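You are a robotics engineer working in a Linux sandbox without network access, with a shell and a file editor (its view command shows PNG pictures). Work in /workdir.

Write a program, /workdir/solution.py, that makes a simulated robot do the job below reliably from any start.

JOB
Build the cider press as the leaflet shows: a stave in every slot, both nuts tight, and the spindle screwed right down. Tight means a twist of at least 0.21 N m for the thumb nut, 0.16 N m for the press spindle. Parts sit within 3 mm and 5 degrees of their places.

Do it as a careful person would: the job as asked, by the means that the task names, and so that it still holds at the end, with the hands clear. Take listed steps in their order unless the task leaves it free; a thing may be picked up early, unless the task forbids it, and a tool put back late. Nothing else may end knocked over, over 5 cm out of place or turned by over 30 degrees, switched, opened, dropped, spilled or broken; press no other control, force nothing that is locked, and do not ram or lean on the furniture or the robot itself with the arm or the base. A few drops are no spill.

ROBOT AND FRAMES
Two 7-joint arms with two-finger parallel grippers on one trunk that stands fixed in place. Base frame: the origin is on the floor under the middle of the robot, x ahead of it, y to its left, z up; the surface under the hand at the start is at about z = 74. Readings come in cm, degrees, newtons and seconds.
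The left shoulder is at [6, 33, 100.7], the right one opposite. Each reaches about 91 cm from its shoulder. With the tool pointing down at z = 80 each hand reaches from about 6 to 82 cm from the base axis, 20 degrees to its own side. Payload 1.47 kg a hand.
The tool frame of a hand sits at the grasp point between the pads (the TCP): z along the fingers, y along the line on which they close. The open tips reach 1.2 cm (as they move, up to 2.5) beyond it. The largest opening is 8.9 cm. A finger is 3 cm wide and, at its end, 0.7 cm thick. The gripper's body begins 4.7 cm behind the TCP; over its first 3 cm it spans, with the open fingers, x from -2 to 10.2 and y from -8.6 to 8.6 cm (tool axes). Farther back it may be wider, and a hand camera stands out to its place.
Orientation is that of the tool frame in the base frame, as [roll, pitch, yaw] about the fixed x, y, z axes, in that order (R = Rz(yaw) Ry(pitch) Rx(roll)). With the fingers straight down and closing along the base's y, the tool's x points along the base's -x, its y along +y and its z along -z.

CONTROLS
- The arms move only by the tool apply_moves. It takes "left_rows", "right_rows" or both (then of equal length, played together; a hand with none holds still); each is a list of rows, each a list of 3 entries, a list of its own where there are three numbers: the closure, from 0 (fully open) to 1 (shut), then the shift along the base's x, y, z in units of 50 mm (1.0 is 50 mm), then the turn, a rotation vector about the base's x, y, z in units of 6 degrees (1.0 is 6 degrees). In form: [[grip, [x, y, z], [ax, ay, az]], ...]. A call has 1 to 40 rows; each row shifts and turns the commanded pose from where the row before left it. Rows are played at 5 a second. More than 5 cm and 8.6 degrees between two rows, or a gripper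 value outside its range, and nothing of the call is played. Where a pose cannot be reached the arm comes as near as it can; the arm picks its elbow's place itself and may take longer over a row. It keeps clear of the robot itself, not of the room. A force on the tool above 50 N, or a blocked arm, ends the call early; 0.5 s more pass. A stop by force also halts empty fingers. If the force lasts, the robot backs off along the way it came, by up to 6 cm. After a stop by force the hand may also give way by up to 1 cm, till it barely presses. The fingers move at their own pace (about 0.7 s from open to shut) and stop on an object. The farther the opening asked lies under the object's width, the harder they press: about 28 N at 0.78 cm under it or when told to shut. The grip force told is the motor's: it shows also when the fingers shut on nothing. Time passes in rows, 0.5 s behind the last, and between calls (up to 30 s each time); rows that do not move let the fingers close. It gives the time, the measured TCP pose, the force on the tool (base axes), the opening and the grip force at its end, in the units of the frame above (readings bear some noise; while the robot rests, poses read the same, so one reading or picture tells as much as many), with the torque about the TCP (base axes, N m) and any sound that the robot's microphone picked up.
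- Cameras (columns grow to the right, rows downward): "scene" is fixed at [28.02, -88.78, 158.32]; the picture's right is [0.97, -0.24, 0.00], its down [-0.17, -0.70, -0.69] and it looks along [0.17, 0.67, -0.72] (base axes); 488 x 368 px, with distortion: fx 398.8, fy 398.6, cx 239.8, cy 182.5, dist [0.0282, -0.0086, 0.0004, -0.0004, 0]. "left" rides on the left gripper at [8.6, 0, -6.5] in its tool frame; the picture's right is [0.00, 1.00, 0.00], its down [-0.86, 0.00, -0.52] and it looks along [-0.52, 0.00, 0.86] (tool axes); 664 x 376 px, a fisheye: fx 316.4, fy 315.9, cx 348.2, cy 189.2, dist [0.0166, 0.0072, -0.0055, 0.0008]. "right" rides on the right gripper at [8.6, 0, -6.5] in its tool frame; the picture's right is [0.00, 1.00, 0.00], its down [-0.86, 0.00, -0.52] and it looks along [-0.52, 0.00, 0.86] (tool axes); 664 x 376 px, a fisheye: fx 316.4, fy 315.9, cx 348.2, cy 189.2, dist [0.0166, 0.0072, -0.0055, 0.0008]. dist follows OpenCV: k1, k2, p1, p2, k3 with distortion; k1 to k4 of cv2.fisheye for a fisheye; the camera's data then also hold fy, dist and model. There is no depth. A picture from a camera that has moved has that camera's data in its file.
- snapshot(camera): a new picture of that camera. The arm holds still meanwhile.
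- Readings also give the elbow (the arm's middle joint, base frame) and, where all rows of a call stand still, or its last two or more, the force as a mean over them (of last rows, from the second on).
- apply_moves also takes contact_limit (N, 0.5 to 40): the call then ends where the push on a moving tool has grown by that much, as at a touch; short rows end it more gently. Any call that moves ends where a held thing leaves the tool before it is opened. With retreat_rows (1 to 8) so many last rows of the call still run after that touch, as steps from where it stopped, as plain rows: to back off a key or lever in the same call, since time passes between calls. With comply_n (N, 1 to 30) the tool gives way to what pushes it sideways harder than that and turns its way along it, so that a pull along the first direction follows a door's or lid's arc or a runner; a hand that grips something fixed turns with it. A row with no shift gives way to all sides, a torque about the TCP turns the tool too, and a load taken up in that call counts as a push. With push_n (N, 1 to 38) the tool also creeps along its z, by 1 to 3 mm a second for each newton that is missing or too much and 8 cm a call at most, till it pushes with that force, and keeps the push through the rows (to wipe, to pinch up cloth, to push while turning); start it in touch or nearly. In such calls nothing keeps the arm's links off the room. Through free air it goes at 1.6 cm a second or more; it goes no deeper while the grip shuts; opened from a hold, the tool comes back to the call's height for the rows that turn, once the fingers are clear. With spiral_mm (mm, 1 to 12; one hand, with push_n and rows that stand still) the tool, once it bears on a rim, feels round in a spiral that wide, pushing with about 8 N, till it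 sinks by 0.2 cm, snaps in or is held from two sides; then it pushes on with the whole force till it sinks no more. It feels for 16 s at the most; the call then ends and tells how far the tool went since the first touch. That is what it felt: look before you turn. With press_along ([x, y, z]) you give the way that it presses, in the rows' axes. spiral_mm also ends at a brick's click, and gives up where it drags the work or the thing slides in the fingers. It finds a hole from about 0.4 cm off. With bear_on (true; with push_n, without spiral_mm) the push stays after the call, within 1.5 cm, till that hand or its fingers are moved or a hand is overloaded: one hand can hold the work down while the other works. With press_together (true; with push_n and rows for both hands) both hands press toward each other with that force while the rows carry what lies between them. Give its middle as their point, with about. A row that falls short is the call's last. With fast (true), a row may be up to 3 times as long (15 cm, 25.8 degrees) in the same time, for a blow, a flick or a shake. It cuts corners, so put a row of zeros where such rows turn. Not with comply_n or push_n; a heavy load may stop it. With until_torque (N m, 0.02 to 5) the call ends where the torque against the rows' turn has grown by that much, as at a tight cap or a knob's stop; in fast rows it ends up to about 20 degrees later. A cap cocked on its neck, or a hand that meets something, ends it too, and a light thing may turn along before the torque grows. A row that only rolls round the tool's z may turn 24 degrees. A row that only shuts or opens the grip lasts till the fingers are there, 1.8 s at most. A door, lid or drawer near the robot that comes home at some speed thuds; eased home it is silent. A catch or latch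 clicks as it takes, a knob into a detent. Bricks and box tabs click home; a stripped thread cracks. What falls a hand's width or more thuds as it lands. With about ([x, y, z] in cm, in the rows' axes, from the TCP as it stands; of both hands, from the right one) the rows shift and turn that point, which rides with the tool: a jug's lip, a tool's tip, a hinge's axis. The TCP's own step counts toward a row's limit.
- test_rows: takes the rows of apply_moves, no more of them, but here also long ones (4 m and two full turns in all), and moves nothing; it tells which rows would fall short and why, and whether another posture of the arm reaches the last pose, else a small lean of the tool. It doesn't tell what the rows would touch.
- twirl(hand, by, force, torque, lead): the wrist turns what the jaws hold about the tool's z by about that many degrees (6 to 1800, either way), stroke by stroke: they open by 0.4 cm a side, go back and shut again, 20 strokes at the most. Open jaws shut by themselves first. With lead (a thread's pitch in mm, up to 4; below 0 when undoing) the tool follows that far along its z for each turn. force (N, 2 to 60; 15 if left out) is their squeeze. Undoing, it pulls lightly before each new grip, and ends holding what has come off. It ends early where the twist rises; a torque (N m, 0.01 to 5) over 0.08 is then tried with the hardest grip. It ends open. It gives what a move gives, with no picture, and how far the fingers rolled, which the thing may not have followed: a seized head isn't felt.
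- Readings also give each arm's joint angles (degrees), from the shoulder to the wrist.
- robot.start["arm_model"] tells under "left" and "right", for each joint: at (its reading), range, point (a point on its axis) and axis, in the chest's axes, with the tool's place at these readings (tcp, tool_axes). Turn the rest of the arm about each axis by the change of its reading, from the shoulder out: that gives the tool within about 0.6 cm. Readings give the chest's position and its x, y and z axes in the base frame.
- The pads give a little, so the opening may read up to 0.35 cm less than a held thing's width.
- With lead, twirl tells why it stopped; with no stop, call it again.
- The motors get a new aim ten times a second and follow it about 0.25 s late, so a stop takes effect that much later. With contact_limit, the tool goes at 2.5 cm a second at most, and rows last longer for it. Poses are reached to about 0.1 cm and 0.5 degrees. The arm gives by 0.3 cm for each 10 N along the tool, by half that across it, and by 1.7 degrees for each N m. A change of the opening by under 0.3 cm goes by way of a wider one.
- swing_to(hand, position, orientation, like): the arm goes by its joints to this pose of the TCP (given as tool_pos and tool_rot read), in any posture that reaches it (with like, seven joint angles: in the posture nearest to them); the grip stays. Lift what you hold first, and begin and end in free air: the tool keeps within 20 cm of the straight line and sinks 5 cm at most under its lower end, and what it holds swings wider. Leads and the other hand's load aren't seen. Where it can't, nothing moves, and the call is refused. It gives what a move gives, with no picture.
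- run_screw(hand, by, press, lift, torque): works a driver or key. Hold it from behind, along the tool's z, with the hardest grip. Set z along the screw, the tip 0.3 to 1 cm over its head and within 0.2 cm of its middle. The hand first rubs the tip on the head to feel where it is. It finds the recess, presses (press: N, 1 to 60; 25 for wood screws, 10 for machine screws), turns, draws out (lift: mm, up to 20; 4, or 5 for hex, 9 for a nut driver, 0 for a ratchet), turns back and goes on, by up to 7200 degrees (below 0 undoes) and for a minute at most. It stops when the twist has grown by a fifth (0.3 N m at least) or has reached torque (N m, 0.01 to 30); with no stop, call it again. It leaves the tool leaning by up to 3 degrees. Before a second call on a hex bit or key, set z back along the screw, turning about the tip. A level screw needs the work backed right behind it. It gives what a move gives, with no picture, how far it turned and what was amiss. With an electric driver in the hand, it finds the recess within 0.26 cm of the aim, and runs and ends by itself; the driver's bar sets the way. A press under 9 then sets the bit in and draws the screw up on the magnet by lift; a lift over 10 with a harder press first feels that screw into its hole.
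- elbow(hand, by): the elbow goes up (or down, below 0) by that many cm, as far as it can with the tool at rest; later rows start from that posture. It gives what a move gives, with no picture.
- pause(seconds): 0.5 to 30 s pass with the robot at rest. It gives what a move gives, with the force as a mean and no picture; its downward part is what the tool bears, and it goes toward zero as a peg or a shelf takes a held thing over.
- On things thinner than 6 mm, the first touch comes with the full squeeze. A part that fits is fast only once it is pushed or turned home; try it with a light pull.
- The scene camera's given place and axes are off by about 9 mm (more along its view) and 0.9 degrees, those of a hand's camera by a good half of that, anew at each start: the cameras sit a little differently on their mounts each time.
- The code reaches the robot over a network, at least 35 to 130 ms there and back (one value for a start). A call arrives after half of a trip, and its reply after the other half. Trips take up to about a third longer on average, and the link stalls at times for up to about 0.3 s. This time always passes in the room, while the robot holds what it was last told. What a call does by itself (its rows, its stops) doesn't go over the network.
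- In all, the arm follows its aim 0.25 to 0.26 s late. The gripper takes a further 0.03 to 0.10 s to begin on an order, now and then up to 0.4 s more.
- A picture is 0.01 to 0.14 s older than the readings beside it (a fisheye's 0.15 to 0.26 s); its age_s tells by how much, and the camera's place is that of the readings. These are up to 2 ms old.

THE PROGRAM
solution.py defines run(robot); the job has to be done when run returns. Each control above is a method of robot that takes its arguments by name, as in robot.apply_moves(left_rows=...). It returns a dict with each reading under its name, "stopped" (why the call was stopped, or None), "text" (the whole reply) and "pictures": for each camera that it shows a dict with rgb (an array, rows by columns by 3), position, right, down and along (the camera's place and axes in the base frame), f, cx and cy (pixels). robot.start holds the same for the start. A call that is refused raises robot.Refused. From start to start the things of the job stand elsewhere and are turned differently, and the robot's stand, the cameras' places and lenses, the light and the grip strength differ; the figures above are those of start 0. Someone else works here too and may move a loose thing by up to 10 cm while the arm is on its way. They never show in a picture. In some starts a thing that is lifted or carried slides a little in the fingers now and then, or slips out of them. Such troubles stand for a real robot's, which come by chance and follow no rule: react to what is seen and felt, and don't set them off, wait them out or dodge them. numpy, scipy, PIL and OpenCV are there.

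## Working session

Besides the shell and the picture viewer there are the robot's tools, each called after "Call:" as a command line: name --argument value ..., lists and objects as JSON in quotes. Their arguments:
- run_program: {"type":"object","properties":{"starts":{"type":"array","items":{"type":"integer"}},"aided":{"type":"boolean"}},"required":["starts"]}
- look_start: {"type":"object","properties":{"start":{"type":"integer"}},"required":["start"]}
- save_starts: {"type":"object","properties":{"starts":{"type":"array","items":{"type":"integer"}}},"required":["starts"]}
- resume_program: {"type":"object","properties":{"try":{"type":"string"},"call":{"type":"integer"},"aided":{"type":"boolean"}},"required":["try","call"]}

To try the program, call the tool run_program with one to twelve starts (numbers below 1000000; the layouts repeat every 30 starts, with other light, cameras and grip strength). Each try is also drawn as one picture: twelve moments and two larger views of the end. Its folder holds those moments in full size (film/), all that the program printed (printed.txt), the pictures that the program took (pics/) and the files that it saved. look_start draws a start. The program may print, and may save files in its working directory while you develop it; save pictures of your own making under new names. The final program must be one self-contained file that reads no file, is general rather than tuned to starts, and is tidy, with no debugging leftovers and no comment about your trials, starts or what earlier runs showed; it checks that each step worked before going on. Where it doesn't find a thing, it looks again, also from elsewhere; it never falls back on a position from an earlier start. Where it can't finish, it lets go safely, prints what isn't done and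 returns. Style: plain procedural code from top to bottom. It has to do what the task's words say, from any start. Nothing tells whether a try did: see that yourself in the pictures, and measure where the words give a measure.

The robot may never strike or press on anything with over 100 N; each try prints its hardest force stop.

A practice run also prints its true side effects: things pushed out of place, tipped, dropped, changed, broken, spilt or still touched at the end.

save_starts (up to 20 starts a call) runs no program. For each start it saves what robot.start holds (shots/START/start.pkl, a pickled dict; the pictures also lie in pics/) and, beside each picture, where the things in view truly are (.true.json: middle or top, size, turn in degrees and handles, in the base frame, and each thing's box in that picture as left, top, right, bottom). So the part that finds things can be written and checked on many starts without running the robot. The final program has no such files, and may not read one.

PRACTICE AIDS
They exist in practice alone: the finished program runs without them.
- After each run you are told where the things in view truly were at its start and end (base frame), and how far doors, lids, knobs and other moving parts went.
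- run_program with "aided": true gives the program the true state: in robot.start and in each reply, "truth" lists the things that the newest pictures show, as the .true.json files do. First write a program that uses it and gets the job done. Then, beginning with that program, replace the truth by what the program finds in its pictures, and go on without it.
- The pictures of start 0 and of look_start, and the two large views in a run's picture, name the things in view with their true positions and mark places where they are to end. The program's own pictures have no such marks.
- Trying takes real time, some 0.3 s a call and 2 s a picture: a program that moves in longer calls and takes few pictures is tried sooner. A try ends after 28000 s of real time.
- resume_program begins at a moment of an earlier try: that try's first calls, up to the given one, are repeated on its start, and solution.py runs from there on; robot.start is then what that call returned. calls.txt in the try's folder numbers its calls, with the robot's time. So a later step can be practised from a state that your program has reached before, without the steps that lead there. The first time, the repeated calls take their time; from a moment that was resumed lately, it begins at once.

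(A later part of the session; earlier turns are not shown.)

View /workdir/view/a.png

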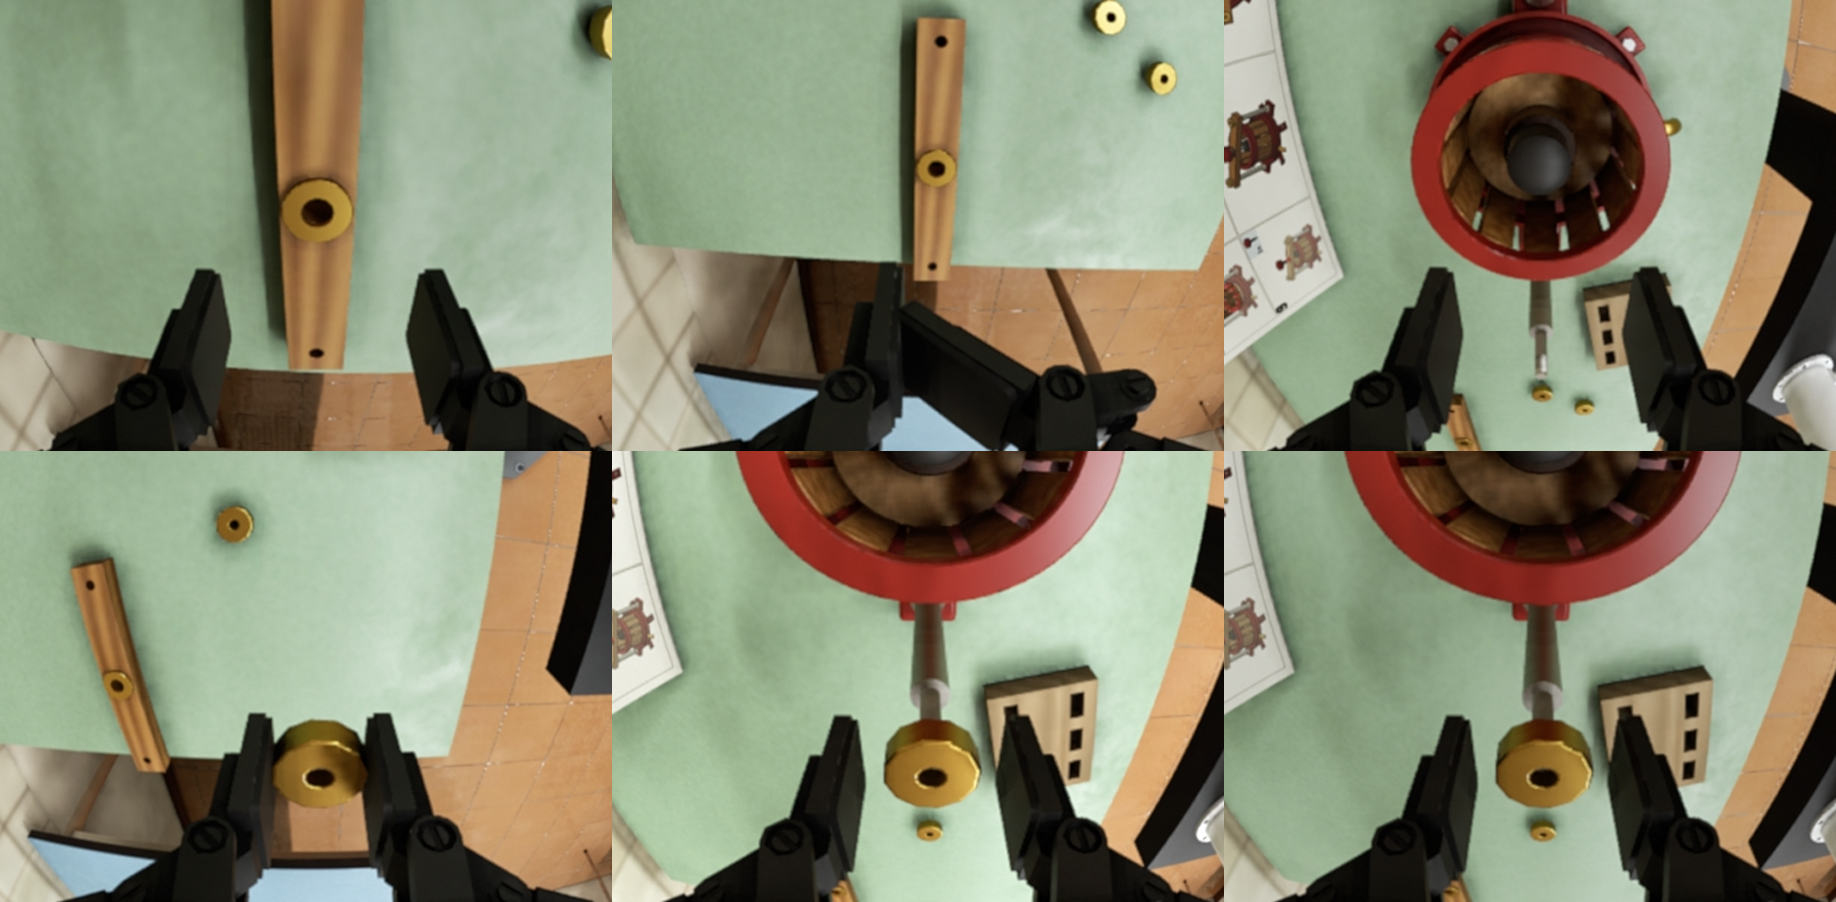

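```bash
cd /workdir; ls; ls dev runs; cat dev/base1.py
```

```text
dev
pics
runs
shots
solution.py
start0
view
dev:
base0.py
base1.py
cal0.pkl
cal0.py
cal1.py
cal2.pkl
cal2.py
fit0.py
fit1.py
fit2.py
meas0.py
mont.py
orth30.py
show.py
vis0.py

runs:
002_start1
004_start0
005_start0
006_start0
007_start0
008_start0
009_start0
010_start0
011_start0
import numpy as np, cv2, pickle
from scipy.spatial.transform import Rotation as Rot
np.set_printoptions(precision=2,suppress=True,linewidth=200)
S = {'r': {}, 'grip': {'left': 0., 'right': 0.}}
SIDE = {'left': 1, 'right': -1}
UP = np.array([0, 0, 1.])
def call(name, **kw):
    r = getattr(S['robot'], name)(**kw); S['r'].update(r); return r
def pose(hand):
    r = S['r']
    return np.array(r[hand+'_tool_pos'], float), Rot.from_euler('xyz', r[hand+'_tool_rot'], degrees=True).as_matrix()
def turn(v): return Rot.from_rotvec(v, degrees=True).as_matrix()
def frame(yaw, pitch=0.): return turn([0,0,yaw]) @ turn([0,-pitch,0]) @ np.diag([-1., 1, -1])
def split(R):
    ax = np.cross(-UP, R[:,2]); s = np.linalg.norm(ax)
    lean = ax/max(s,1e-9)*np.degrees(np.arctan2(s, -R[2,2]))
    y = (turn(-lean) @ R)[:,1]
    return lean, np.degrees(np.arctan2(-y[0], y[1]))
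def azimuth(hand, p): return np.degrees(np.arctan2(p[1]-33*SIDE[hand], p[0]-6))
def rows_to(hand, p1, R1, step=4.):
    p0, R0 = pose(hand); s = SIDE[hand]
    l0, y0 = split(R0); l1, y1 = split(R1)
    u0 = s*(y0-azimuth(hand,p0)); y0 += s*360*round((S['r'][hand+'_joint angles'][6]+180-u0)/360)
    y1 = azimuth(hand,p1)+s*((s*(y1-azimuth(hand,p1)))%360)
    n = int(max(1, np.ceil(np.linalg.norm(p1-p0)/step), np.ceil(np.hypot(y1-y0, np.linalg.norm(l1-l0))/8)))
    Rs = [turn(l0+(l1-l0)*i/n) @ frame(y0+(y1-y0)*i/n) for i in range(n+1)]
    return [[S['grip'][hand], ((p1-p0)/n/5).tolist(), (Rot.from_matrix(b@a.T).as_rotvec(degrees=True)/6).tolist()] for a,b in zip(Rs,Rs[1:])]
def still(hand,n): return [[S['grip'][hand],[0,0,0],[0,0,0]]]*n
def st(hand, tag):
    r=S['r']; print(tag, r[hand+'_tool_pos'], r[hand+'_tool_rot'], 'F',r[hand+'_force'], 'T',r[hand+'_torque'], 'w',r[hand+'_gripper_width'], r[hand+'_gripper_force'], r['stopped'] or '', [l for l in r['text'].split('\n') if 'sound' in l or 'heard' in l])
def move(hand, p, R=None, step=4., tail=0, **kw):
    R = pose(hand)[1] if R is None else R
    rows = rows_to(hand, np.array(p,float), R, step)+still(hand,tail)
    for i in range(0, len(rows), 40):
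        r = call('apply_moves', **{hand+'_rows': rows[i:i+40]}, **kw)
        if r['stopped']: break
    return r
def grip(hand, w):
    S['grip'][hand] = float(np.clip(1-w/8.9,0,1)); return call('apply_moves', **{hand+'_rows': still(hand,3)})
def snap(hand, name=None):
    r = call('snapshot', camera=hand)
    if name: pickle.dump(dict(S['r']), open(name+'.pkl', 'wb'))
    return r['pictures'][hand]
def fine(hand, p, R, tip=0., tol=0.04):
    p=np.array(p,float); k=np.array([0,0,tip])
    for i in range(4):
        t,Rm=pose(hand); e=p+R@k-(t+Rm@k); w=Rot.from_matrix(R@Rm.T).as_rotvec(degrees=True)
        if np.hypot(*e[:2])<tol and np.linalg.norm(w)<.45: break
        if np.linalg.norm(w)>.45: move(hand,p,R,tail=1)
        else: move(hand,t+e,Rm,tail=1)
    t,Rm=pose(hand); print('   fine',i,p+R@k-(t+Rm@k),Rot.from_matrix(R@Rm.T).as_rotvec(degrees=True))
def tipz(w): return 1.2+5.5*np.sqrt(1-((w/2-0.9)/5.5)**2)-4.2
def up(hand,z): p,R=pose(hand); move(hand,[p[0],p[1],z],R)
def pick(hand,xy,ztip,yaw,w,wopen,name,zs=100,pitch=0):
    R=frame(yaw,pitch); p=np.array([xy[0],xy[1],ztip])-R[:,2]*tipz(w)
    grip(hand,wopen); move(hand,[p[0],p[1],zs],R); move(hand,p+UP*8,R,tail=3)
    if name: snap(hand,name+'_hover')
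    move(hand,p+UP*1,R); fine(hand,p+UP*1,R); move(hand,p,R,step=.5,contact_limit=6); fine(hand,p,R,tol=.06); st(hand,'at')
    t=pose(hand)[0]; grip(hand,0); st(hand,'gripped')
    move(hand,p+UP*4,R,step=1); move(hand,[p[0],p[1],zs],R,tail=3); st(hand,'lifted')
    if name: snap(hand,name+'_held')
    return p[2]
def put(hand,xy,zt,zend,yaw,tip,wopen,name,zs=100,pitch=0,lim=6):
    R=frame(yaw,pitch); p=np.array([xy[0],xy[1],zt])
    move(hand,[p[0],p[1],zs],R); move(hand,p+UP*.3,R,step=2); fine(hand,p+UP*.3,R,tip)
    if name: call('pause',seconds=.5); snap(hand,name+'_over')
    t,Rm=pose(hand); move(hand,[t[0],t[1],zend],Rm,step=.25,contact_limit=lim); st(hand,'down')
    grip(hand,wopen); st(hand,'open'); up(hand,pose(hand)[0][2]+8); call('pause',seconds=.5)
    if name: snap(hand,name+'_after')
    up(hand,zs)
```

```bash
cd /workdir; cat solution.py | tail -120; cat dev/vis0.py dev/fit0.py
```

```text
import numpy as np, cv2, pickle
from scipy.spatial.transform import Rotation as Rot
np.set_printoptions(precision=2,suppress=True,linewidth=200)
S = {'r': {}, 'grip': {'left': 0., 'right': 0.}}
SIDE = {'left': 1, 'right': -1}
UP = np.array([0, 0, 1.])
def call(name, **kw):
    r = getattr(S['robot'], name)(**kw); S['r'].update(r); return r
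def pose(hand):
    r = S['r']
    return np.array(r[hand+'_tool_pos'], float), Rot.from_euler('xyz', r[hand+'_tool_rot'], degrees=True).as_matrix()
def turn(v): return Rot.from_rotvec(v, degrees=True).as_matrix()
def frame(yaw, pitch=0.): return turn([0,0,yaw]) @ turn([0,-pitch,0]) @ np.diag([-1., 1, -1])
def split(R):
    ax = np.cross(-UP, R[:,2]); s = np.linalg.norm(ax)
    lean = ax/max(s,1e-9)*np.degrees(np.arctan2(s, -R[2,2]))
    y = (turn(-lean) @ R)[:,1]
    return lean, np.degrees(np.arctan2(-y[0], y[1]))
def azimuth(hand, p): return np.degrees(np.arctan2(p[1]-33*SIDE[hand], p[0]-6))
def rows_to(hand, p1, R1, step=4.):
    p0, R0 = pose(hand); s = SIDE[hand]
    l0, y0 = split(R0); l1, y1 = split(R1)
    u0 = s*(y0-azimuth(hand,p0)); y0 += s*360*round((S['r'][hand+'_joint angles'][6]+180-u0)/360)
    y1 = azimuth(hand,p1)+s*((s*(y1-azimuth(hand,p1)))%360)
    n = int(max(1, np.ceil(np.linalg.norm(p1-p0)/step), np.ceil(np.hypot(y1-y0, np.linalg.norm(l1-l0))/8)))
    Rs = [turn(l0+(l1-l0)*i/n) @ frame(y0+(y1-y0)*i/n) for i in range(n+1)]
    return [[S['grip'][hand], ((p1-p0)/n/5).tolist(), (Rot.from_matrix(b@a.T).as_rotvec(degrees=True)/6).tolist()] for a,b in zip(Rs,Rs[1:])]
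def still(hand,n): return [[S['grip'][hand],[0,0,0],[0,0,0]]]*n
def st(hand, tag):
    r=S['r']; print(tag, r[hand+'_tool_pos'], r[hand+'_tool_rot'], 'F',r[hand+'_force'], 'T',r[hand+'_torque'], 'w',r[hand+'_gripper_width'], r[hand+'_gripper_force'], r['stopped'] or '', [l for l in r['text'].split('\n') if 'sound' in l or 'heard' in l])
def move(hand, p, R=None, step=4., tail=0, **kw):
    R = pose(hand)[1] if R is None else R
    rows = rows_to(hand, np.array(p,float), R, step)+still(hand,tail)
    for i in range(0, len(rows), 40):
        r = call('apply_moves', **{hand+'_rows': rows[i:i+40]}, **kw)
        if r['stopped']: break
    return r
def grip(hand, w):
    S['grip'][hand] = float(np.clip(1-w/8.9,0,1)); return call('apply_moves', **{hand+'_rows': still(hand,3)})
def snap(hand, name=None):
    r = call('snapshot', camera=hand)
    if name: pickle.dump(dict(S['r']), open(name+'.pkl', 'wb'))
    return r['pictures'][hand]
def fine(hand, p, R, tip=0., tol=0.04):
    p=np.array(p,float); k=np.array([0,0,tip])
    for i in range(4):
        t,Rm=pose(hand); e=p+R@k-(t+Rm@k); w=Rot.from_matrix(R@Rm.T).as_rotvec(degrees=True)
        if np.hypot(*e[:2])<tol and np.linalg.norm(w)<.45: break
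        if np.linalg.norm(w)>.45: move(hand,p,R,tail=1)
        else: move(hand,t+e,Rm,tail=1)
    t,Rm=pose(hand); print('   fine',i,p+R@k-(t+Rm@k),Rot.from_matrix(R@Rm.T).as_rotvec(degrees=True))
def tipz(w): return 1.2+5.5*np.sqrt(1-((w/2-0.9)/5.5)**2)-4.2
def up(hand,z): p,R=pose(hand); move(hand,[p[0],p[1],z],R)
def pick(hand,xy,ztip,yaw,w,wopen,name,zs=100,pitch=0):
    R=frame(yaw,pitch); p=np.array([xy[0],xy[1],ztip])-R[:,2]*tipz(w)
    grip(hand,wopen); move(hand,[p[0],p[1],zs],R); move(hand,p+UP*8,R,tail=3)
    if name: snap(hand,name+'_hover')
    move(hand,p+UP*1,R); fine(hand,p+UP*1,R); move(hand,p,R,step=.5,contact_limit=6); fine(hand,p,R,tol=.06); st(hand,'at')
    t=pose(hand)[0]; grip(hand,0); st(hand,'gripped')
    move(hand,p+UP*4,R,step=1); move(hand,[p[0],p[1],zs],R,tail=3); st(hand,'lifted')
    if name: snap(hand,name+'_held')
    return p[2]
def put(hand,xy,zt,zend,yaw,tip,wopen,name,zs=100,pitch=0,lim=6):
    R=frame(yaw,pitch); p=np.array([xy[0],xy[1],zt])
    move(hand,[p[0],p[1],zs],R); move(hand,p+UP*.3,R,step=2); fine(hand,p+UP*.3,R,tip)
    if name: call('pause',seconds=.5); snap(hand,name+'_over')
    t,Rm=pose(hand); move(hand,[t[0],t[1],zend],Rm,step=.25,contact_limit=lim); st(hand,'down')
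    grip(hand,wopen); st(hand,'open'); up(hand,pose(hand)[0][2]+8); call('pause',seconds=.5)
    if name: snap(hand,name+'_after')
    up(hand,zs)
def tw(h,**kw):
    r=call('twirl',hand=h,**kw); st(h,'twirl %s'%kw); print('     ',[l for l in r['text'].split('\n') if not l.startswith(('left_','right_','chest'))], [k for k in r if not k.startswith(('left_','right_','chest'))])
def run(robot):
    S['robot'] = robot; S['r'].update(robot.start); S['grip']={'left':.66,'right':0}
    B=np.array([53.5,-10.]); h='left'
    up(h,102)
    z=pick(h,[67.58,39.44],74.5,93.54,3.6,6,'beam',99)
    put(h,B,z+18.6+.2,z+14.5,90,3,5.5,'beam',99)
    z=pick(h,[46.48,32.87],74.35,90,2.9,5,'nut',99)
    R=frame(90); p=np.array([53.5,.4,z+18.6])
    move(h,p+UP*3,R); move(h,p+UP*.5,R); fine(h,p+UP*.5,R,2.5); t,Rm=pose(h)
    move(h,t-UP*2,Rm,step=.15,contact_limit=4); st(h,'touch'); print('nut bottom',pose(h)[0][2]-z+74)
    for i in range(3):
        tw(h,by=360,lead=1.25); print('nut bottom',pose(h)[0][2]-z+74); call('pause',seconds=.5); snap(h,'tw%d'%i)
import numpy as np, cv2, pickle
from scipy.spatial.transform import Rotation as Rot
from scipy.optimize import least_squares
from scipy import ndimage
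np.set_printoptions(precision=3,suppress=True,linewidth=200)
def load(f):
    r=pickle.load(open(f,'rb')); return list(r['pictures'].values())[0]
def cam(p, m=np.zeros(6)):
    R=np.array([p['right'],p['down'],p['along']]).T
    u,_,vt=np.linalg.svd(R); R=u@vt
    return dict(p, R=R@Rot.from_rotvec(m[3:],degrees=True).as_matrix(), t=np.array(p['position'])+R@m[:3])
def project(c,P):
    q=(np.asarray(P,float)-c['t'])@c['R']
    r=np.maximum(np.hypot(q[...,0],q[...,1]),1e-9); th=np.arctan2(r,q[...,2]); t2=th*th; k=c['dist']
    d=th*(1+t2*(k[0]+t2*(k[1]+t2*(k[2]+t2*k[3]))))/r
    return np.stack([c['f']*d*q[...,0]+c['cx'],c['fy']*d*q[...,1]+c['cy']],-1)
def rays(c,uv):
    uv=np.asarray(uv,float); x=(uv[...,0]-c['cx'])/c['f']; y=(uv[...,1]-c['cy'])/c['fy']
    d=np.maximum(np.hypot(x,y),1e-9); th=d.copy(); k=c['dist']
    for _ in range(6):
        t2=th*th; th=d/(1+t2*(k[0]+t2*(k[1]+t2*(k[2]+t2*k[3]))))
    return np.stack([np.sin(th)*x/d,np.sin(th)*y/d,np.cos(th)],-1)@c['R'].T
def onplane(c,uv,z):
    d=rays(c,uv); return c['t']+d*((z-c['t'][2])/d[...,2])[...,None]
def sample(im,uv):
    uv=uv.astype(np.float32); s=uv.shape[:-1]
    if uv.ndim==2: uv=uv[None]
    o=cv2.remap(im,uv[...,0],uv[...,1],cv2.INTER_CUBIC)
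    return o.reshape(s+im.shape[2:])
def ortho(c,ctr,half,z,res=0.05,yaw=0):
    n=int(half/res); g=np.arange(-n,n+1)*res
    X,Y=np.meshgrid(g,g,indexing='ij'); a=np.radians(yaw)
    P=np.stack([ctr[0]+X*np.cos(a)-Y*np.sin(a),ctr[1]+X*np.sin(a)+Y*np.cos(a),0*X+z],-1)
    return sample(c['rgb'],project(c,P))
def edges(im,uv,nrm,reach):
    s=np.arange(-reach-1,reach+1.01,0.25)
    pr=ndimage.map_coordinates(im,[uv[:,1,None]+nrm[:,1,None]*s,uv[:,0,None]+nrm[:,0,None]*s],order=1,mode='nearest')
    g=ndimage.gaussian_filter1d(pr,2.5,axis=1,order=1,mode='nearest')*4
    i=g[:,4:-4].argmax(1)+4; k=np.arange(len(uv))
    a,b,c=g[k,i-1],g[k,i],g[k,i+1]
    off=s[i]+0.25*np.clip((a-c)/(2*(a-2*b+c)-1e-9),-1,1)
    return off,np.where((b>=a)&(b>=c),b,0)
def rot2(a):
    a=np.radians(a); return np.array([[np.cos(a),-np.sin(a),0],[np.sin(a),np.cos(a),0],[0,0,1]])
def rect(hx,hy,nx,ny,f=0.7):
    P=[];N=[]
    for s in(-1,1):
        for t in np.linspace(-f,f,ny): P.append([s*hx,t*hy,0]);N.append([s,0,0])
        for t in np.linspace(-f,f,nx): P.append([t*hx,s*hy,0]);N.append([0,s,0])
    return np.array(P,float),np.array(N,float)
def imnormal(c,P,N):
    T=np.cross([0,0,1],N); uv=project(c,P); t=project(c,P+T*.01)-uv; n=np.stack([t[:,1],-t[:,0]],1)
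    n/=np.linalg.norm(n,axis=1)[:,None]; n*=np.sign(((project(c,P+N*.01)-uv)*n).sum(1))[:,None]
    return uv,n
import sys; sys.path.insert(0,'/workdir/dev')
from meas0 import *
def circle(x,y,z,r,n=48,cam=None,half=0,lim=0.0):
    a=np.arange(n)*2*np.pi/n; N=np.stack([np.cos(a),np.sin(a),0*a],1); P=[x,y,z]+r*N; T=np.cross([0,0,1],N)
    w=np.ones(n)
    if half:
        d=cam['t'][:2]-[x,y]; d/=np.linalg.norm(d); w=(half*(N[:,:2]@d)>lim)*1.
    return P,T,w
def walls(x,y,z0,z1,r,cam,n=10):
    d=cam['t'][:2]-[x,y]; L=np.linalg.norm(d); a=np.arctan2(d[1],d[0]); b=np.arccos(min(r/L,1))
    P=np.array([[x+r*np.cos(a+s*b),y+r*np.sin(a+s*b),z] for s in(-1,1) for z in np.linspace(z0,z1,n)])
    return P,np.tile([0,0,1.],(2*n,1)),np.ones(2*n)
def line(a,b,n=8):
    a=np.array(a,float);b=np.array(b,float); t=(np.arange(n)[:,None]+.5)/n
    return a+(b-a)*t,np.tile((b-a)/np.linalg.norm(b-a),(n,1)),np.ones(n)
def join(l): return [np.concatenate(x) for x in zip(*l)]
def peaks(im,uv,nrm,reach):
    s=np.arange(-reach-1,reach+1.01,0.25)
    pr=sample(im,uv[:,None]+nrm[:,None]*s[:,None])
    g=np.linalg.norm(ndimage.gaussian_filter1d(pr,2.5,axis=1,order=1,mode='nearest')*4,axis=2)
    pk=np.zeros_like(g); pk[:,1:-1]=g[:,1:-1]*((g[:,1:-1]>=g[:,2:])&(g[:,1:-1]>=g[:,:-2]))
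    i=(pk*np.exp(-.5*(s/reach)**2))[:,4:-4].argmax(1)+4; k=np.arange(len(uv))
    a,b,c=g[k,i-1],g[k,i],g[k,i+1]
    return s[i]+0.25*np.clip((a-c)/(2*(a-2*b+c)-1e-9),-1,1),pk[k,i]
def fit(cams,model,x,reach=(6,4,3,2,1.5),name=None,sc=3):
    x=np.array(x,float)
    for r in reach:
        obs=[]
        for c in cams:
            P,T,w=model(x,c); uv=project(c,P); t=project(c,P+T*.01)-uv; n=np.stack([t[:,1],-t[:,0]],1); n/=np.linalg.norm(n,axis=1)[:,None]
            off,g=peaks(c['rgb'].astype(np.float32),uv,n,r); obs.append((uv+n*off[:,None],n,(g>8)&(w>0)))
        def res(y): return np.concatenate([(((project(c,model(y,c)[0])-e)*n).sum(1))[ok] for c,(e,n,ok) in zip(cams,obs)]+[(y-x)*.1])
        s=least_squares(res,x,loss='cauchy',f_scale=max(.3,r/6)); x=s.x
    print(name,x,'med',np.median(abs(s.fun)).round(2),len(s.fun))
    ims=[]
    for c in cams:
        P,T,w=model(x,c); uv=project(c,P[w>0]); m=np.clip(uv.mean(0),[75,75],[589,301]).astype(int)-75
        im=cv2.resize(c['rgb'][m[1]:m[1]+150,m[0]:m[0]+150],None,fx=sc,fy=sc,interpolation=cv2.INTER_CUBIC)
        for p in (uv-m+.5)*sc-.5: cv2.circle(im,tuple(np.round(p).astype(int)),1,(0,0,255),-1)
        ims.append(im)
    return x,ims
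if __name__=='__main__':
    out=[]
    K=lambda *l:[C('008_start0/'+n) for n in l]
    cs=[C('007_start0/'+n) for n in('r0','r1','r2','r3','r4','r5','r8','l1','l2','l3','l5')]
    for y in(-21.4,1.4):
        x,im=fit(cs,lambda x,c:join([walls(x[0],x[1],78,87,x[2],c),walls(x[0],x[1],89.3,91.3,x[3],c,5),circle(x[0],x[1],x[4],x[2],24,c,1,.3),circle(x[0],x[1],x[5],x[3],16,c,-1,.3)]),[53.5,y,.8,.4,88.3,92],(4,3,2,1.5),'post')
    out+=im[2:4]
    x,im=fit(K('p0','p1','p2'),lambda x,c:join([circle(x[0],x[1],x[2],x[3]),circle(x[0],x[1],74,x[3],48,c,1,.6),walls(x[0],x[1],75.5,79.5,x[4],c),circle(x[0],x[1],x[5],x[4],16,c,-1,.3)]),[49.9,-54,75,5.25,.75,80],(3,2,1.5),'plate'); out+=im[1:]
    x,im=fit(K('t0','t1','t2'),lambda x,c:join([circle(x[0],x[1],x[2],x[3],32,c,-1,.2),circle(x[0],x[1],74,x[4],32,c,1,.2),walls(x[0],x[1],74.3,76.3,x[4],c,4)]),[34.8,-35.8,77,1.8,1.9],(3,2,1.5),'thrust'); out+=im[1:]
    x,im=fit(K('r0','s0','s1','s2'),lambda x,c:join([circle(x[0],x[1],x[2],x[3],32),circle(x[0],x[1],x[2],x[4],16)]),[56.7,-28.3,77,2.4,.85],(3,2,1.5),'spacer'); out+=im[2:]
    x,im=fit(K('o0','o1','o2'),lambda x,c:join([circle(x[0],x[1],x[2],x[3],48,c,-1,-.2),circle(x[0],x[1],x[2],x[4],48,c,1,-.2)]),[62.3,14.9,76.1,7.3,5.6],(4,3,2,1.5),'hoop')
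    def knob(x,c):
        a=np.arange(48)*np.pi/24; r=x[3]+x[4]*np.cos(6*a); dr=-6*x[4]*np.sin(6*a); a=a+np.radians(x[5])
        N=np.stack([np.cos(a),np.sin(a),0*a],1); T=np.cross([0,0,1],N)*r[:,None]+N*dr[:,None]; d=c['t'][:2]-x[:2]; d/=np.linalg.norm(d)
        return join([(x[:3]+N*r[:,None],T,(N[:,:2]@d<.1)*1.),([x[0],x[1],x[6]]+N*r[:,None],T,(N[:,:2]@d>.6)*1.)])
    x,im=fit(K('s0','s1','s2'),knob,[65.2,-32.7,81,2.3,.17,0,79.5],(6,4,3,2,1.5),'knob'); out+=im[1:]
    x,im=fit(K('s2'),lambda y,c:join([walls(x[0],x[1],76,77.5,y[0],c),walls(x[0],x[1],74.5,75.3,y[1],c),circle(x[0],x[1],y[2],y[1],16,c,1,.6)]),[.6,.5,74],(3,2,1.5),'shaft'); 
    grid(out,5,'/workdir/view/a.png',.8)
```

```bash
cd /workdir; cat dev/show.py dev/meas0.py dev/cal2.py dev/fit1.py dev/fit2.py; cat runs/011_start0/calls.txt | tail -40
```

```text
import pickle,sys,cv2,numpy as np
def img(f):
    r=pickle.load(open(f,'rb')); return list(r['pictures'].values())[0]
def grid(ims,cols,out,scale=1):
    ims=[cv2.resize(i,None,fx=scale,fy=scale,interpolation=cv2.INTER_CUBIC) if scale!=1 else i for i in ims]
    h=max(i.shape[0] for i in ims); w=max(i.shape[1] for i in ims)
    ims=[cv2.copyMakeBorder(np.ascontiguousarray(i),0,h-i.shape[0],0,w-i.shape[1],cv2.BORDER_CONSTANT) for i in ims]
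    while len(ims)%cols: ims.append(ims[0]*0)
    cv2.imwrite(out,np.vstack([np.hstack(ims[i:i+cols]) for i in range(0,len(ims),cols)])[:,:,::-1])
import sys; sys.path.insert(0,'/workdir/dev')
from cal2 import *
from show import grid
import io,contextlib,os
if not os.path.exists('/workdir/dev/cal2.pkl'):
  with contextlib.redirect_stdout(io.StringIO()):
    mr,br=calib([loadt(R+f'r{i}.pkl') for i in range(9)],[53.5,-9.8,79,0,5.9,.5,1.2])
    ml,bl=calib([loadt(R+f'l{i}.pkl') for i in range(9)],[53.5,-9.8,79,0,5.9,.5,1.2])
  pickle.dump((mr,br,ml,bl),open('/workdir/dev/cal2.pkl','wb'))
mr,br,ml,bl=pickle.load(open('/workdir/dev/cal2.pkl','rb'))
def C(f):
    f='/workdir/runs/'+f+'.pkl'; h=list(pickle.load(open(f,'rb'))['pictures'])[0]
    return cam(loadt(f),mr if h=='right' else ml)
def side(c,ctr,z0,z1,hw,res=.02):
    d=np.array(ctr[:2])-c['t'][:2]; d/=np.linalg.norm(d); s=np.array([d[1],-d[0]])
    Z,U=np.meshgrid(np.arange(z1,z0,-res),np.arange(-hw,hw,res),indexing='ij')
    P=np.stack([ctr[0]+U*s[0],ctr[1]+U*s[1],Z],-1); im=sample(c['rgb'],project(c,P)).copy()
    for z in np.arange(np.ceil(z0),z1): 
        y=int((z1-z)/res); cv2.line(im,(0,y),(25,y),(0,0,255),1); cv2.putText(im,str(int(z)),(0,y-2),0,.4,(0,0,255)); cv2.line(im,(int(hw/res)-3,y),(int(hw/res)+3,y),(0,0,255),1)
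    for u in np.arange(-int(hw),hw,.5): cv2.line(im,(int((u+hw)/res),0),(int((u+hw)/res),15),(0,0,255),1)
    return im
if __name__=='__main__':
    print(mr,br,ml,bl)
    ims=[]
    for f,y in(('007_start0/r2',-21),('007_start0/r3',-21),('007_start0/l2',1),('007_start0/r1',-21),('007_start0/r1',1),('007_start0/r8',-21)):
        ims.append(side(C(f),[53.5,y],76,94,2.5,.02))
    for f in('s0','s1','s2'): ims.append(side(C('008_start0/'+f),[65,-32.3],73,85,3.2,.025))
    grid(ims,9,'/workdir/view/a.png')
import sys; sys.path.insert(0,'/workdir/dev')
from cal0 import *
R='/workdir/runs/007_start0/'
def loadt(f):
    r=pickle.load(open(f,'rb')); h,p=list(r['pictures'].items())[0]
    Rt=Rot.from_euler('xyz',r[h+'_tool_rot'],degrees=True).as_matrix(); t=np.array(r[h+'_tool_pos'])
    C=Rt@Rot.from_euler('xyz',[-31.13,0,90],degrees=True).as_matrix()
    return dict(p,position=t+Rt@[8.6,0,-6.5],right=C[:,0],down=C[:,1],along=C[:,2])
if __name__=='__main__':
  mr,br=calib([loadt(R+f'r{i}.pkl') for i in range(9)],[53.5,-9.8,79,0,5.9,.5,1.2])
  ml,bl=calib([loadt(R+f'l{i}.pkl') for i in range(9)],[53.5,-9.8,79,0,5.9,.5,1.2])
  for h in 'rl':
    A=[loadt(R+f'{h}{i}.pkl') for i in range(9)]; B=[load(R+f'{h}{i}.pkl') for i in range(9)]
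    def res(x):
        o=[]
        for a,b in zip(A,B):
            ca=cam(a,x[:6]); cb=cam(b); W=Rot.from_rotvec(x[9:12],degrees=True).as_matrix()
            o.append(np.r_[W@(ca['t']-[53,-10,100])+[53,-10,100]+x[6:9]-cb['t'],Rot.from_matrix(W@ca['R']@cb['R'].T).as_rotvec(degrees=True)*.3])
        return np.array(o)
    s=least_squares(lambda x:res(x).ravel(),np.zeros(12)); print(s.x); print(res(s.x)*[1,1,1,3.3,3.3,3.3])
import sys; sys.path.insert(0,'/workdir/dev')
from fit0 import *
out=[]
K=lambda *l:[C('008_start0/'+n) for n in l]
cs=[C('007_start0/'+n) for n in('r0','r1','r2','r3','r4','r5','r8','l1','l2','l3','l5')]
for y in(-20.2,.2):
    x,im=fit(cs,lambda x,c:join([walls(x[0],x[1],78,87,x[2],c),walls(x[0],x[1],89.8,92,x[3],c,5),circle(x[0],x[1],x[4],x[2],24,c,1,.3),circle(x[0],x[1],x[5],x[3],16,c,-1,.3)]),[53.5,y,.8,.4,89,92.8],(5,4,3,2,1.5),'post')
out+=im[2:3]
def knob(x,c):
    a=np.arange(48)*np.pi/24; r=x[3]+x[4]*np.cos(6*a); dr=-6*x[4]*np.sin(6*a); a=a+np.radians(x[5])
    N=np.stack([np.cos(a),np.sin(a),0*a],1); T=np.cross([0,0,1],N)*r[:,None]+N*dr[:,None]; d=c['t'][:2]-x[:2]; d/=np.linalg.norm(d)
    return join([(x[:3]+N*r[:,None],T,(N[:,:2]@d<.1)*1.),([x[0],x[1],x[6]]+N*r[:,None],T,(N[:,:2]@d>.6)*1.)])
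x,im=fit(K('s0','s1','s2'),knob,[65.16,-33.18,81.7,2.47,.17,-5,80.3],(4,3,2,1.5),'knob'); out+=im[2:]
L=lambda *l:[cam(load(f'/workdir/runs/006_start0/{n}.pkl'),[-0.268,0.383,-0.106,-0.312,-0.166,0.034]) for n in l]
for n in('m0','m1'):
  c=(K('m0')+L('m1'))[n=='m1']
  if n=='m1': print(onplane(c,np.array([[140/2+110,(993-640)/2+20],[775/2+110,(961-640)/2+20],[441/2+110,(986-640)/2+20]]),76.2))
def beam(x,c):
    R=rot2(x[2]); o=np.array([x[0],x[1],0]); f=lambda a,b,z:o+R@[a,b,z]; hl,hw,z=x[3:6]
    s=np.sign((c['t']-o)@R[:,1])
    return join([line(f(-hl,hw,z),f(-3,hw,z)),line(f(3,hw,z),f(hl,hw,z)),line(f(-hl,-hw,z),f(-3,-hw,z)),line(f(3,-hw,z),f(hl,-hw,z)),line(f(hl,-hw,z),f(hl,hw,z),4),line(f(-hl,-hw,z),f(-hl,hw,z),4),
      circle(*f(x[6],0,z),x[7],12),circle(*f(-x[6],0,z),x[7],12),circle(*f(0,0,x[8]),x[9],16),circle(*f(0,0,x[8]),x[10],16,c,-1,-.3),line(f(-hl,s*hw,74),f(hl,s*hw,74))])
c=L('m1')[0]; q=onplane(c,np.array([[180,196.5],[497.5,180.5]]),76.2); m=q.mean(0); a=np.degrees(np.arctan2(*(q[1]-q[0])[1::-1]))
x,im=fit(K('m0')+L('m1','m0'),beam,[m[0],m[1],a,12,1.8,76.2,10.2,.45,76.6,.7,1.5],(8,6,4,3,2,1.5),'beam'); out+=im[:2]
for p in([45.9,32.9],[52.5,28.9]):
    x,im=fit(L('n0','n1','o0')+K('o0','o1','o2'),lambda x,c:join([circle(*x[:3],x[3],24,c,-1,-.1),circle(*x[:3],x[4],12),circle(x[0],x[1],74,x[3],24,c,1,.5)]),p+[75.3,1.6,.4],(8,6,4,3,2,1.5),'nut'); out+=im[:1]
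def rack(x,c):
    R=rot2(x[2]); o=np.array([x[0],x[1],0]); l=[]
    for i in(-1,0,1):
        for j in(-1,1):
            f=lambda a,b:o+R@[i*x[3]+a*x[5],j*x[4]+b*x[6],x[7]]
            l+=[line(f(-.8,s),f(.8,s),4) for s in(-1,1)]+[line(f(s,-.6),f(s,.6),2) for s in(-1,1)]
    return join(l)
x,im=fit(K('r0','r1','r2'),rack,[44.18,-33.97,-83,4,2.9,1.2,.5,84.6],(3,2,1.5),'rack'); out+=im
grid(out,5,'/workdir/view/a.png',.8)
import sys; sys.path.insert(0,'/workdir/dev')
from fit0 import *
out=[]
for n,ax in(('side1',1),('side2',0)):
    r=pickle.load(open(f'/workdir/runs/010_start0/{n}.pkl','rb')); c=C('010_start0/'+n)
    t=np.array(r['left_tool_pos']); R=Rot.from_euler('xyz',r['left_tool_rot'],degrees=True).as_matrix()
    Z,U=np.meshgrid(np.arange(-16,4,.04),np.arange(-12,12,.04),indexing='ij')
    im=sample(c['rgb'],project(c,t+U[...,None]*R[:,ax]+Z[...,None]*R[:,2])); im=(255*(im/255.)**.5).astype(np.uint8)
    for z in range(-16,4,2):
        for u in range(-12,12,2): cv2.circle(im,(int((u+12)/.04),int((z+16)/.04)),3 if u==0 or z==0 else 1,(0,0,255),-1)
    out.append(im)
grid(out,2,'/workdir/view/a.png',1.3)
K=lambda *l:[C('010_start0/'+n) for n in l]
def beam(x,c):
    R=rot2(x[2]); o=np.array([x[0],x[1],0]); f=lambda a,b,z:o+R@[a,b,z]; hl,hw,z=x[3:6]
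    return join([line(f(-hl,hw,z),f(-3,hw,z)),line(f(3,hw,z),f(hl,hw,z)),line(f(-hl,-hw,z),f(-3,-hw,z)),line(f(3,-hw,z),f(hl,-hw,z)),line(f(hl,-hw,z),f(hl,hw,z),4),line(f(-hl,-hw,z),f(-hl,hw,z),4),
      circle(*f(x[6],0,z),x[7],12),circle(*f(-x[6],0,z),x[7],12),circle(*f(0,0,x[8]),x[9],16),circle(*f(0,0,x[8]),x[10],16,c,-1,-.3)])
x,im=fit(K('v0','v1','v2'),beam,[67.77,39.47,93.5,12.2,1.8,76.1,10.4,.45,76.5,.7,1.6],(8,6,4,3,2,1.5),'beam'); out=im[:0]
for p in([46.45,32.8],[52.94,28.8]):
    x,im=fit(K('v3','v4','v5'),lambda x,c:join([circle(*x[:3],x[3],24,c,-1,-.1),circle(*x[:3],x[4],12),circle(x[0],x[1],74,x[3],24,c,1,.5)]),p+[75.6,1.42,.4],(6,4,3,2,1.5),'nut'); out+=im
428 621.5 s apply_moves
429 622.5 s apply_moves
430 623.5 s apply_moves
431 624.5 s apply_moves
432 625.5 s pause
433 625.6 s snapshot
434 630.0 s apply_moves
435 631.4 s apply_moves
436 632.5 s apply_moves
437 633.6 s pause
438 633.7 s snapshot
439 634.5 s apply_moves
440 635.9 s apply_moves
441 638.6 s apply_moves
442 640.6 s apply_moves
443 640.7 s snapshot
444 641.7 s apply_moves
445 642.6 s apply_moves
446 643.6 s apply_moves
447 644.6 s apply_moves
448 645.6 s apply_moves
449 646.8 s apply_moves
450 648.4 s apply_moves
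451 649.9 s apply_moves
452 652.1 s apply_moves
453 652.2 s snapshot
454 655.4 s apply_moves
455 656.9 s apply_moves
456 658.6 s apply_moves
457 659.6 s apply_moves
458 662.4 s apply_moves
459 690.0 s twirl
460 691.1 s pause
461 691.2 s snapshot
462 718.7 s twirl
463 719.8 s pause
464 719.8 s snapshot
465 747.6 s twirl
466 748.7 s pause
467 748.8 s snapshot
```

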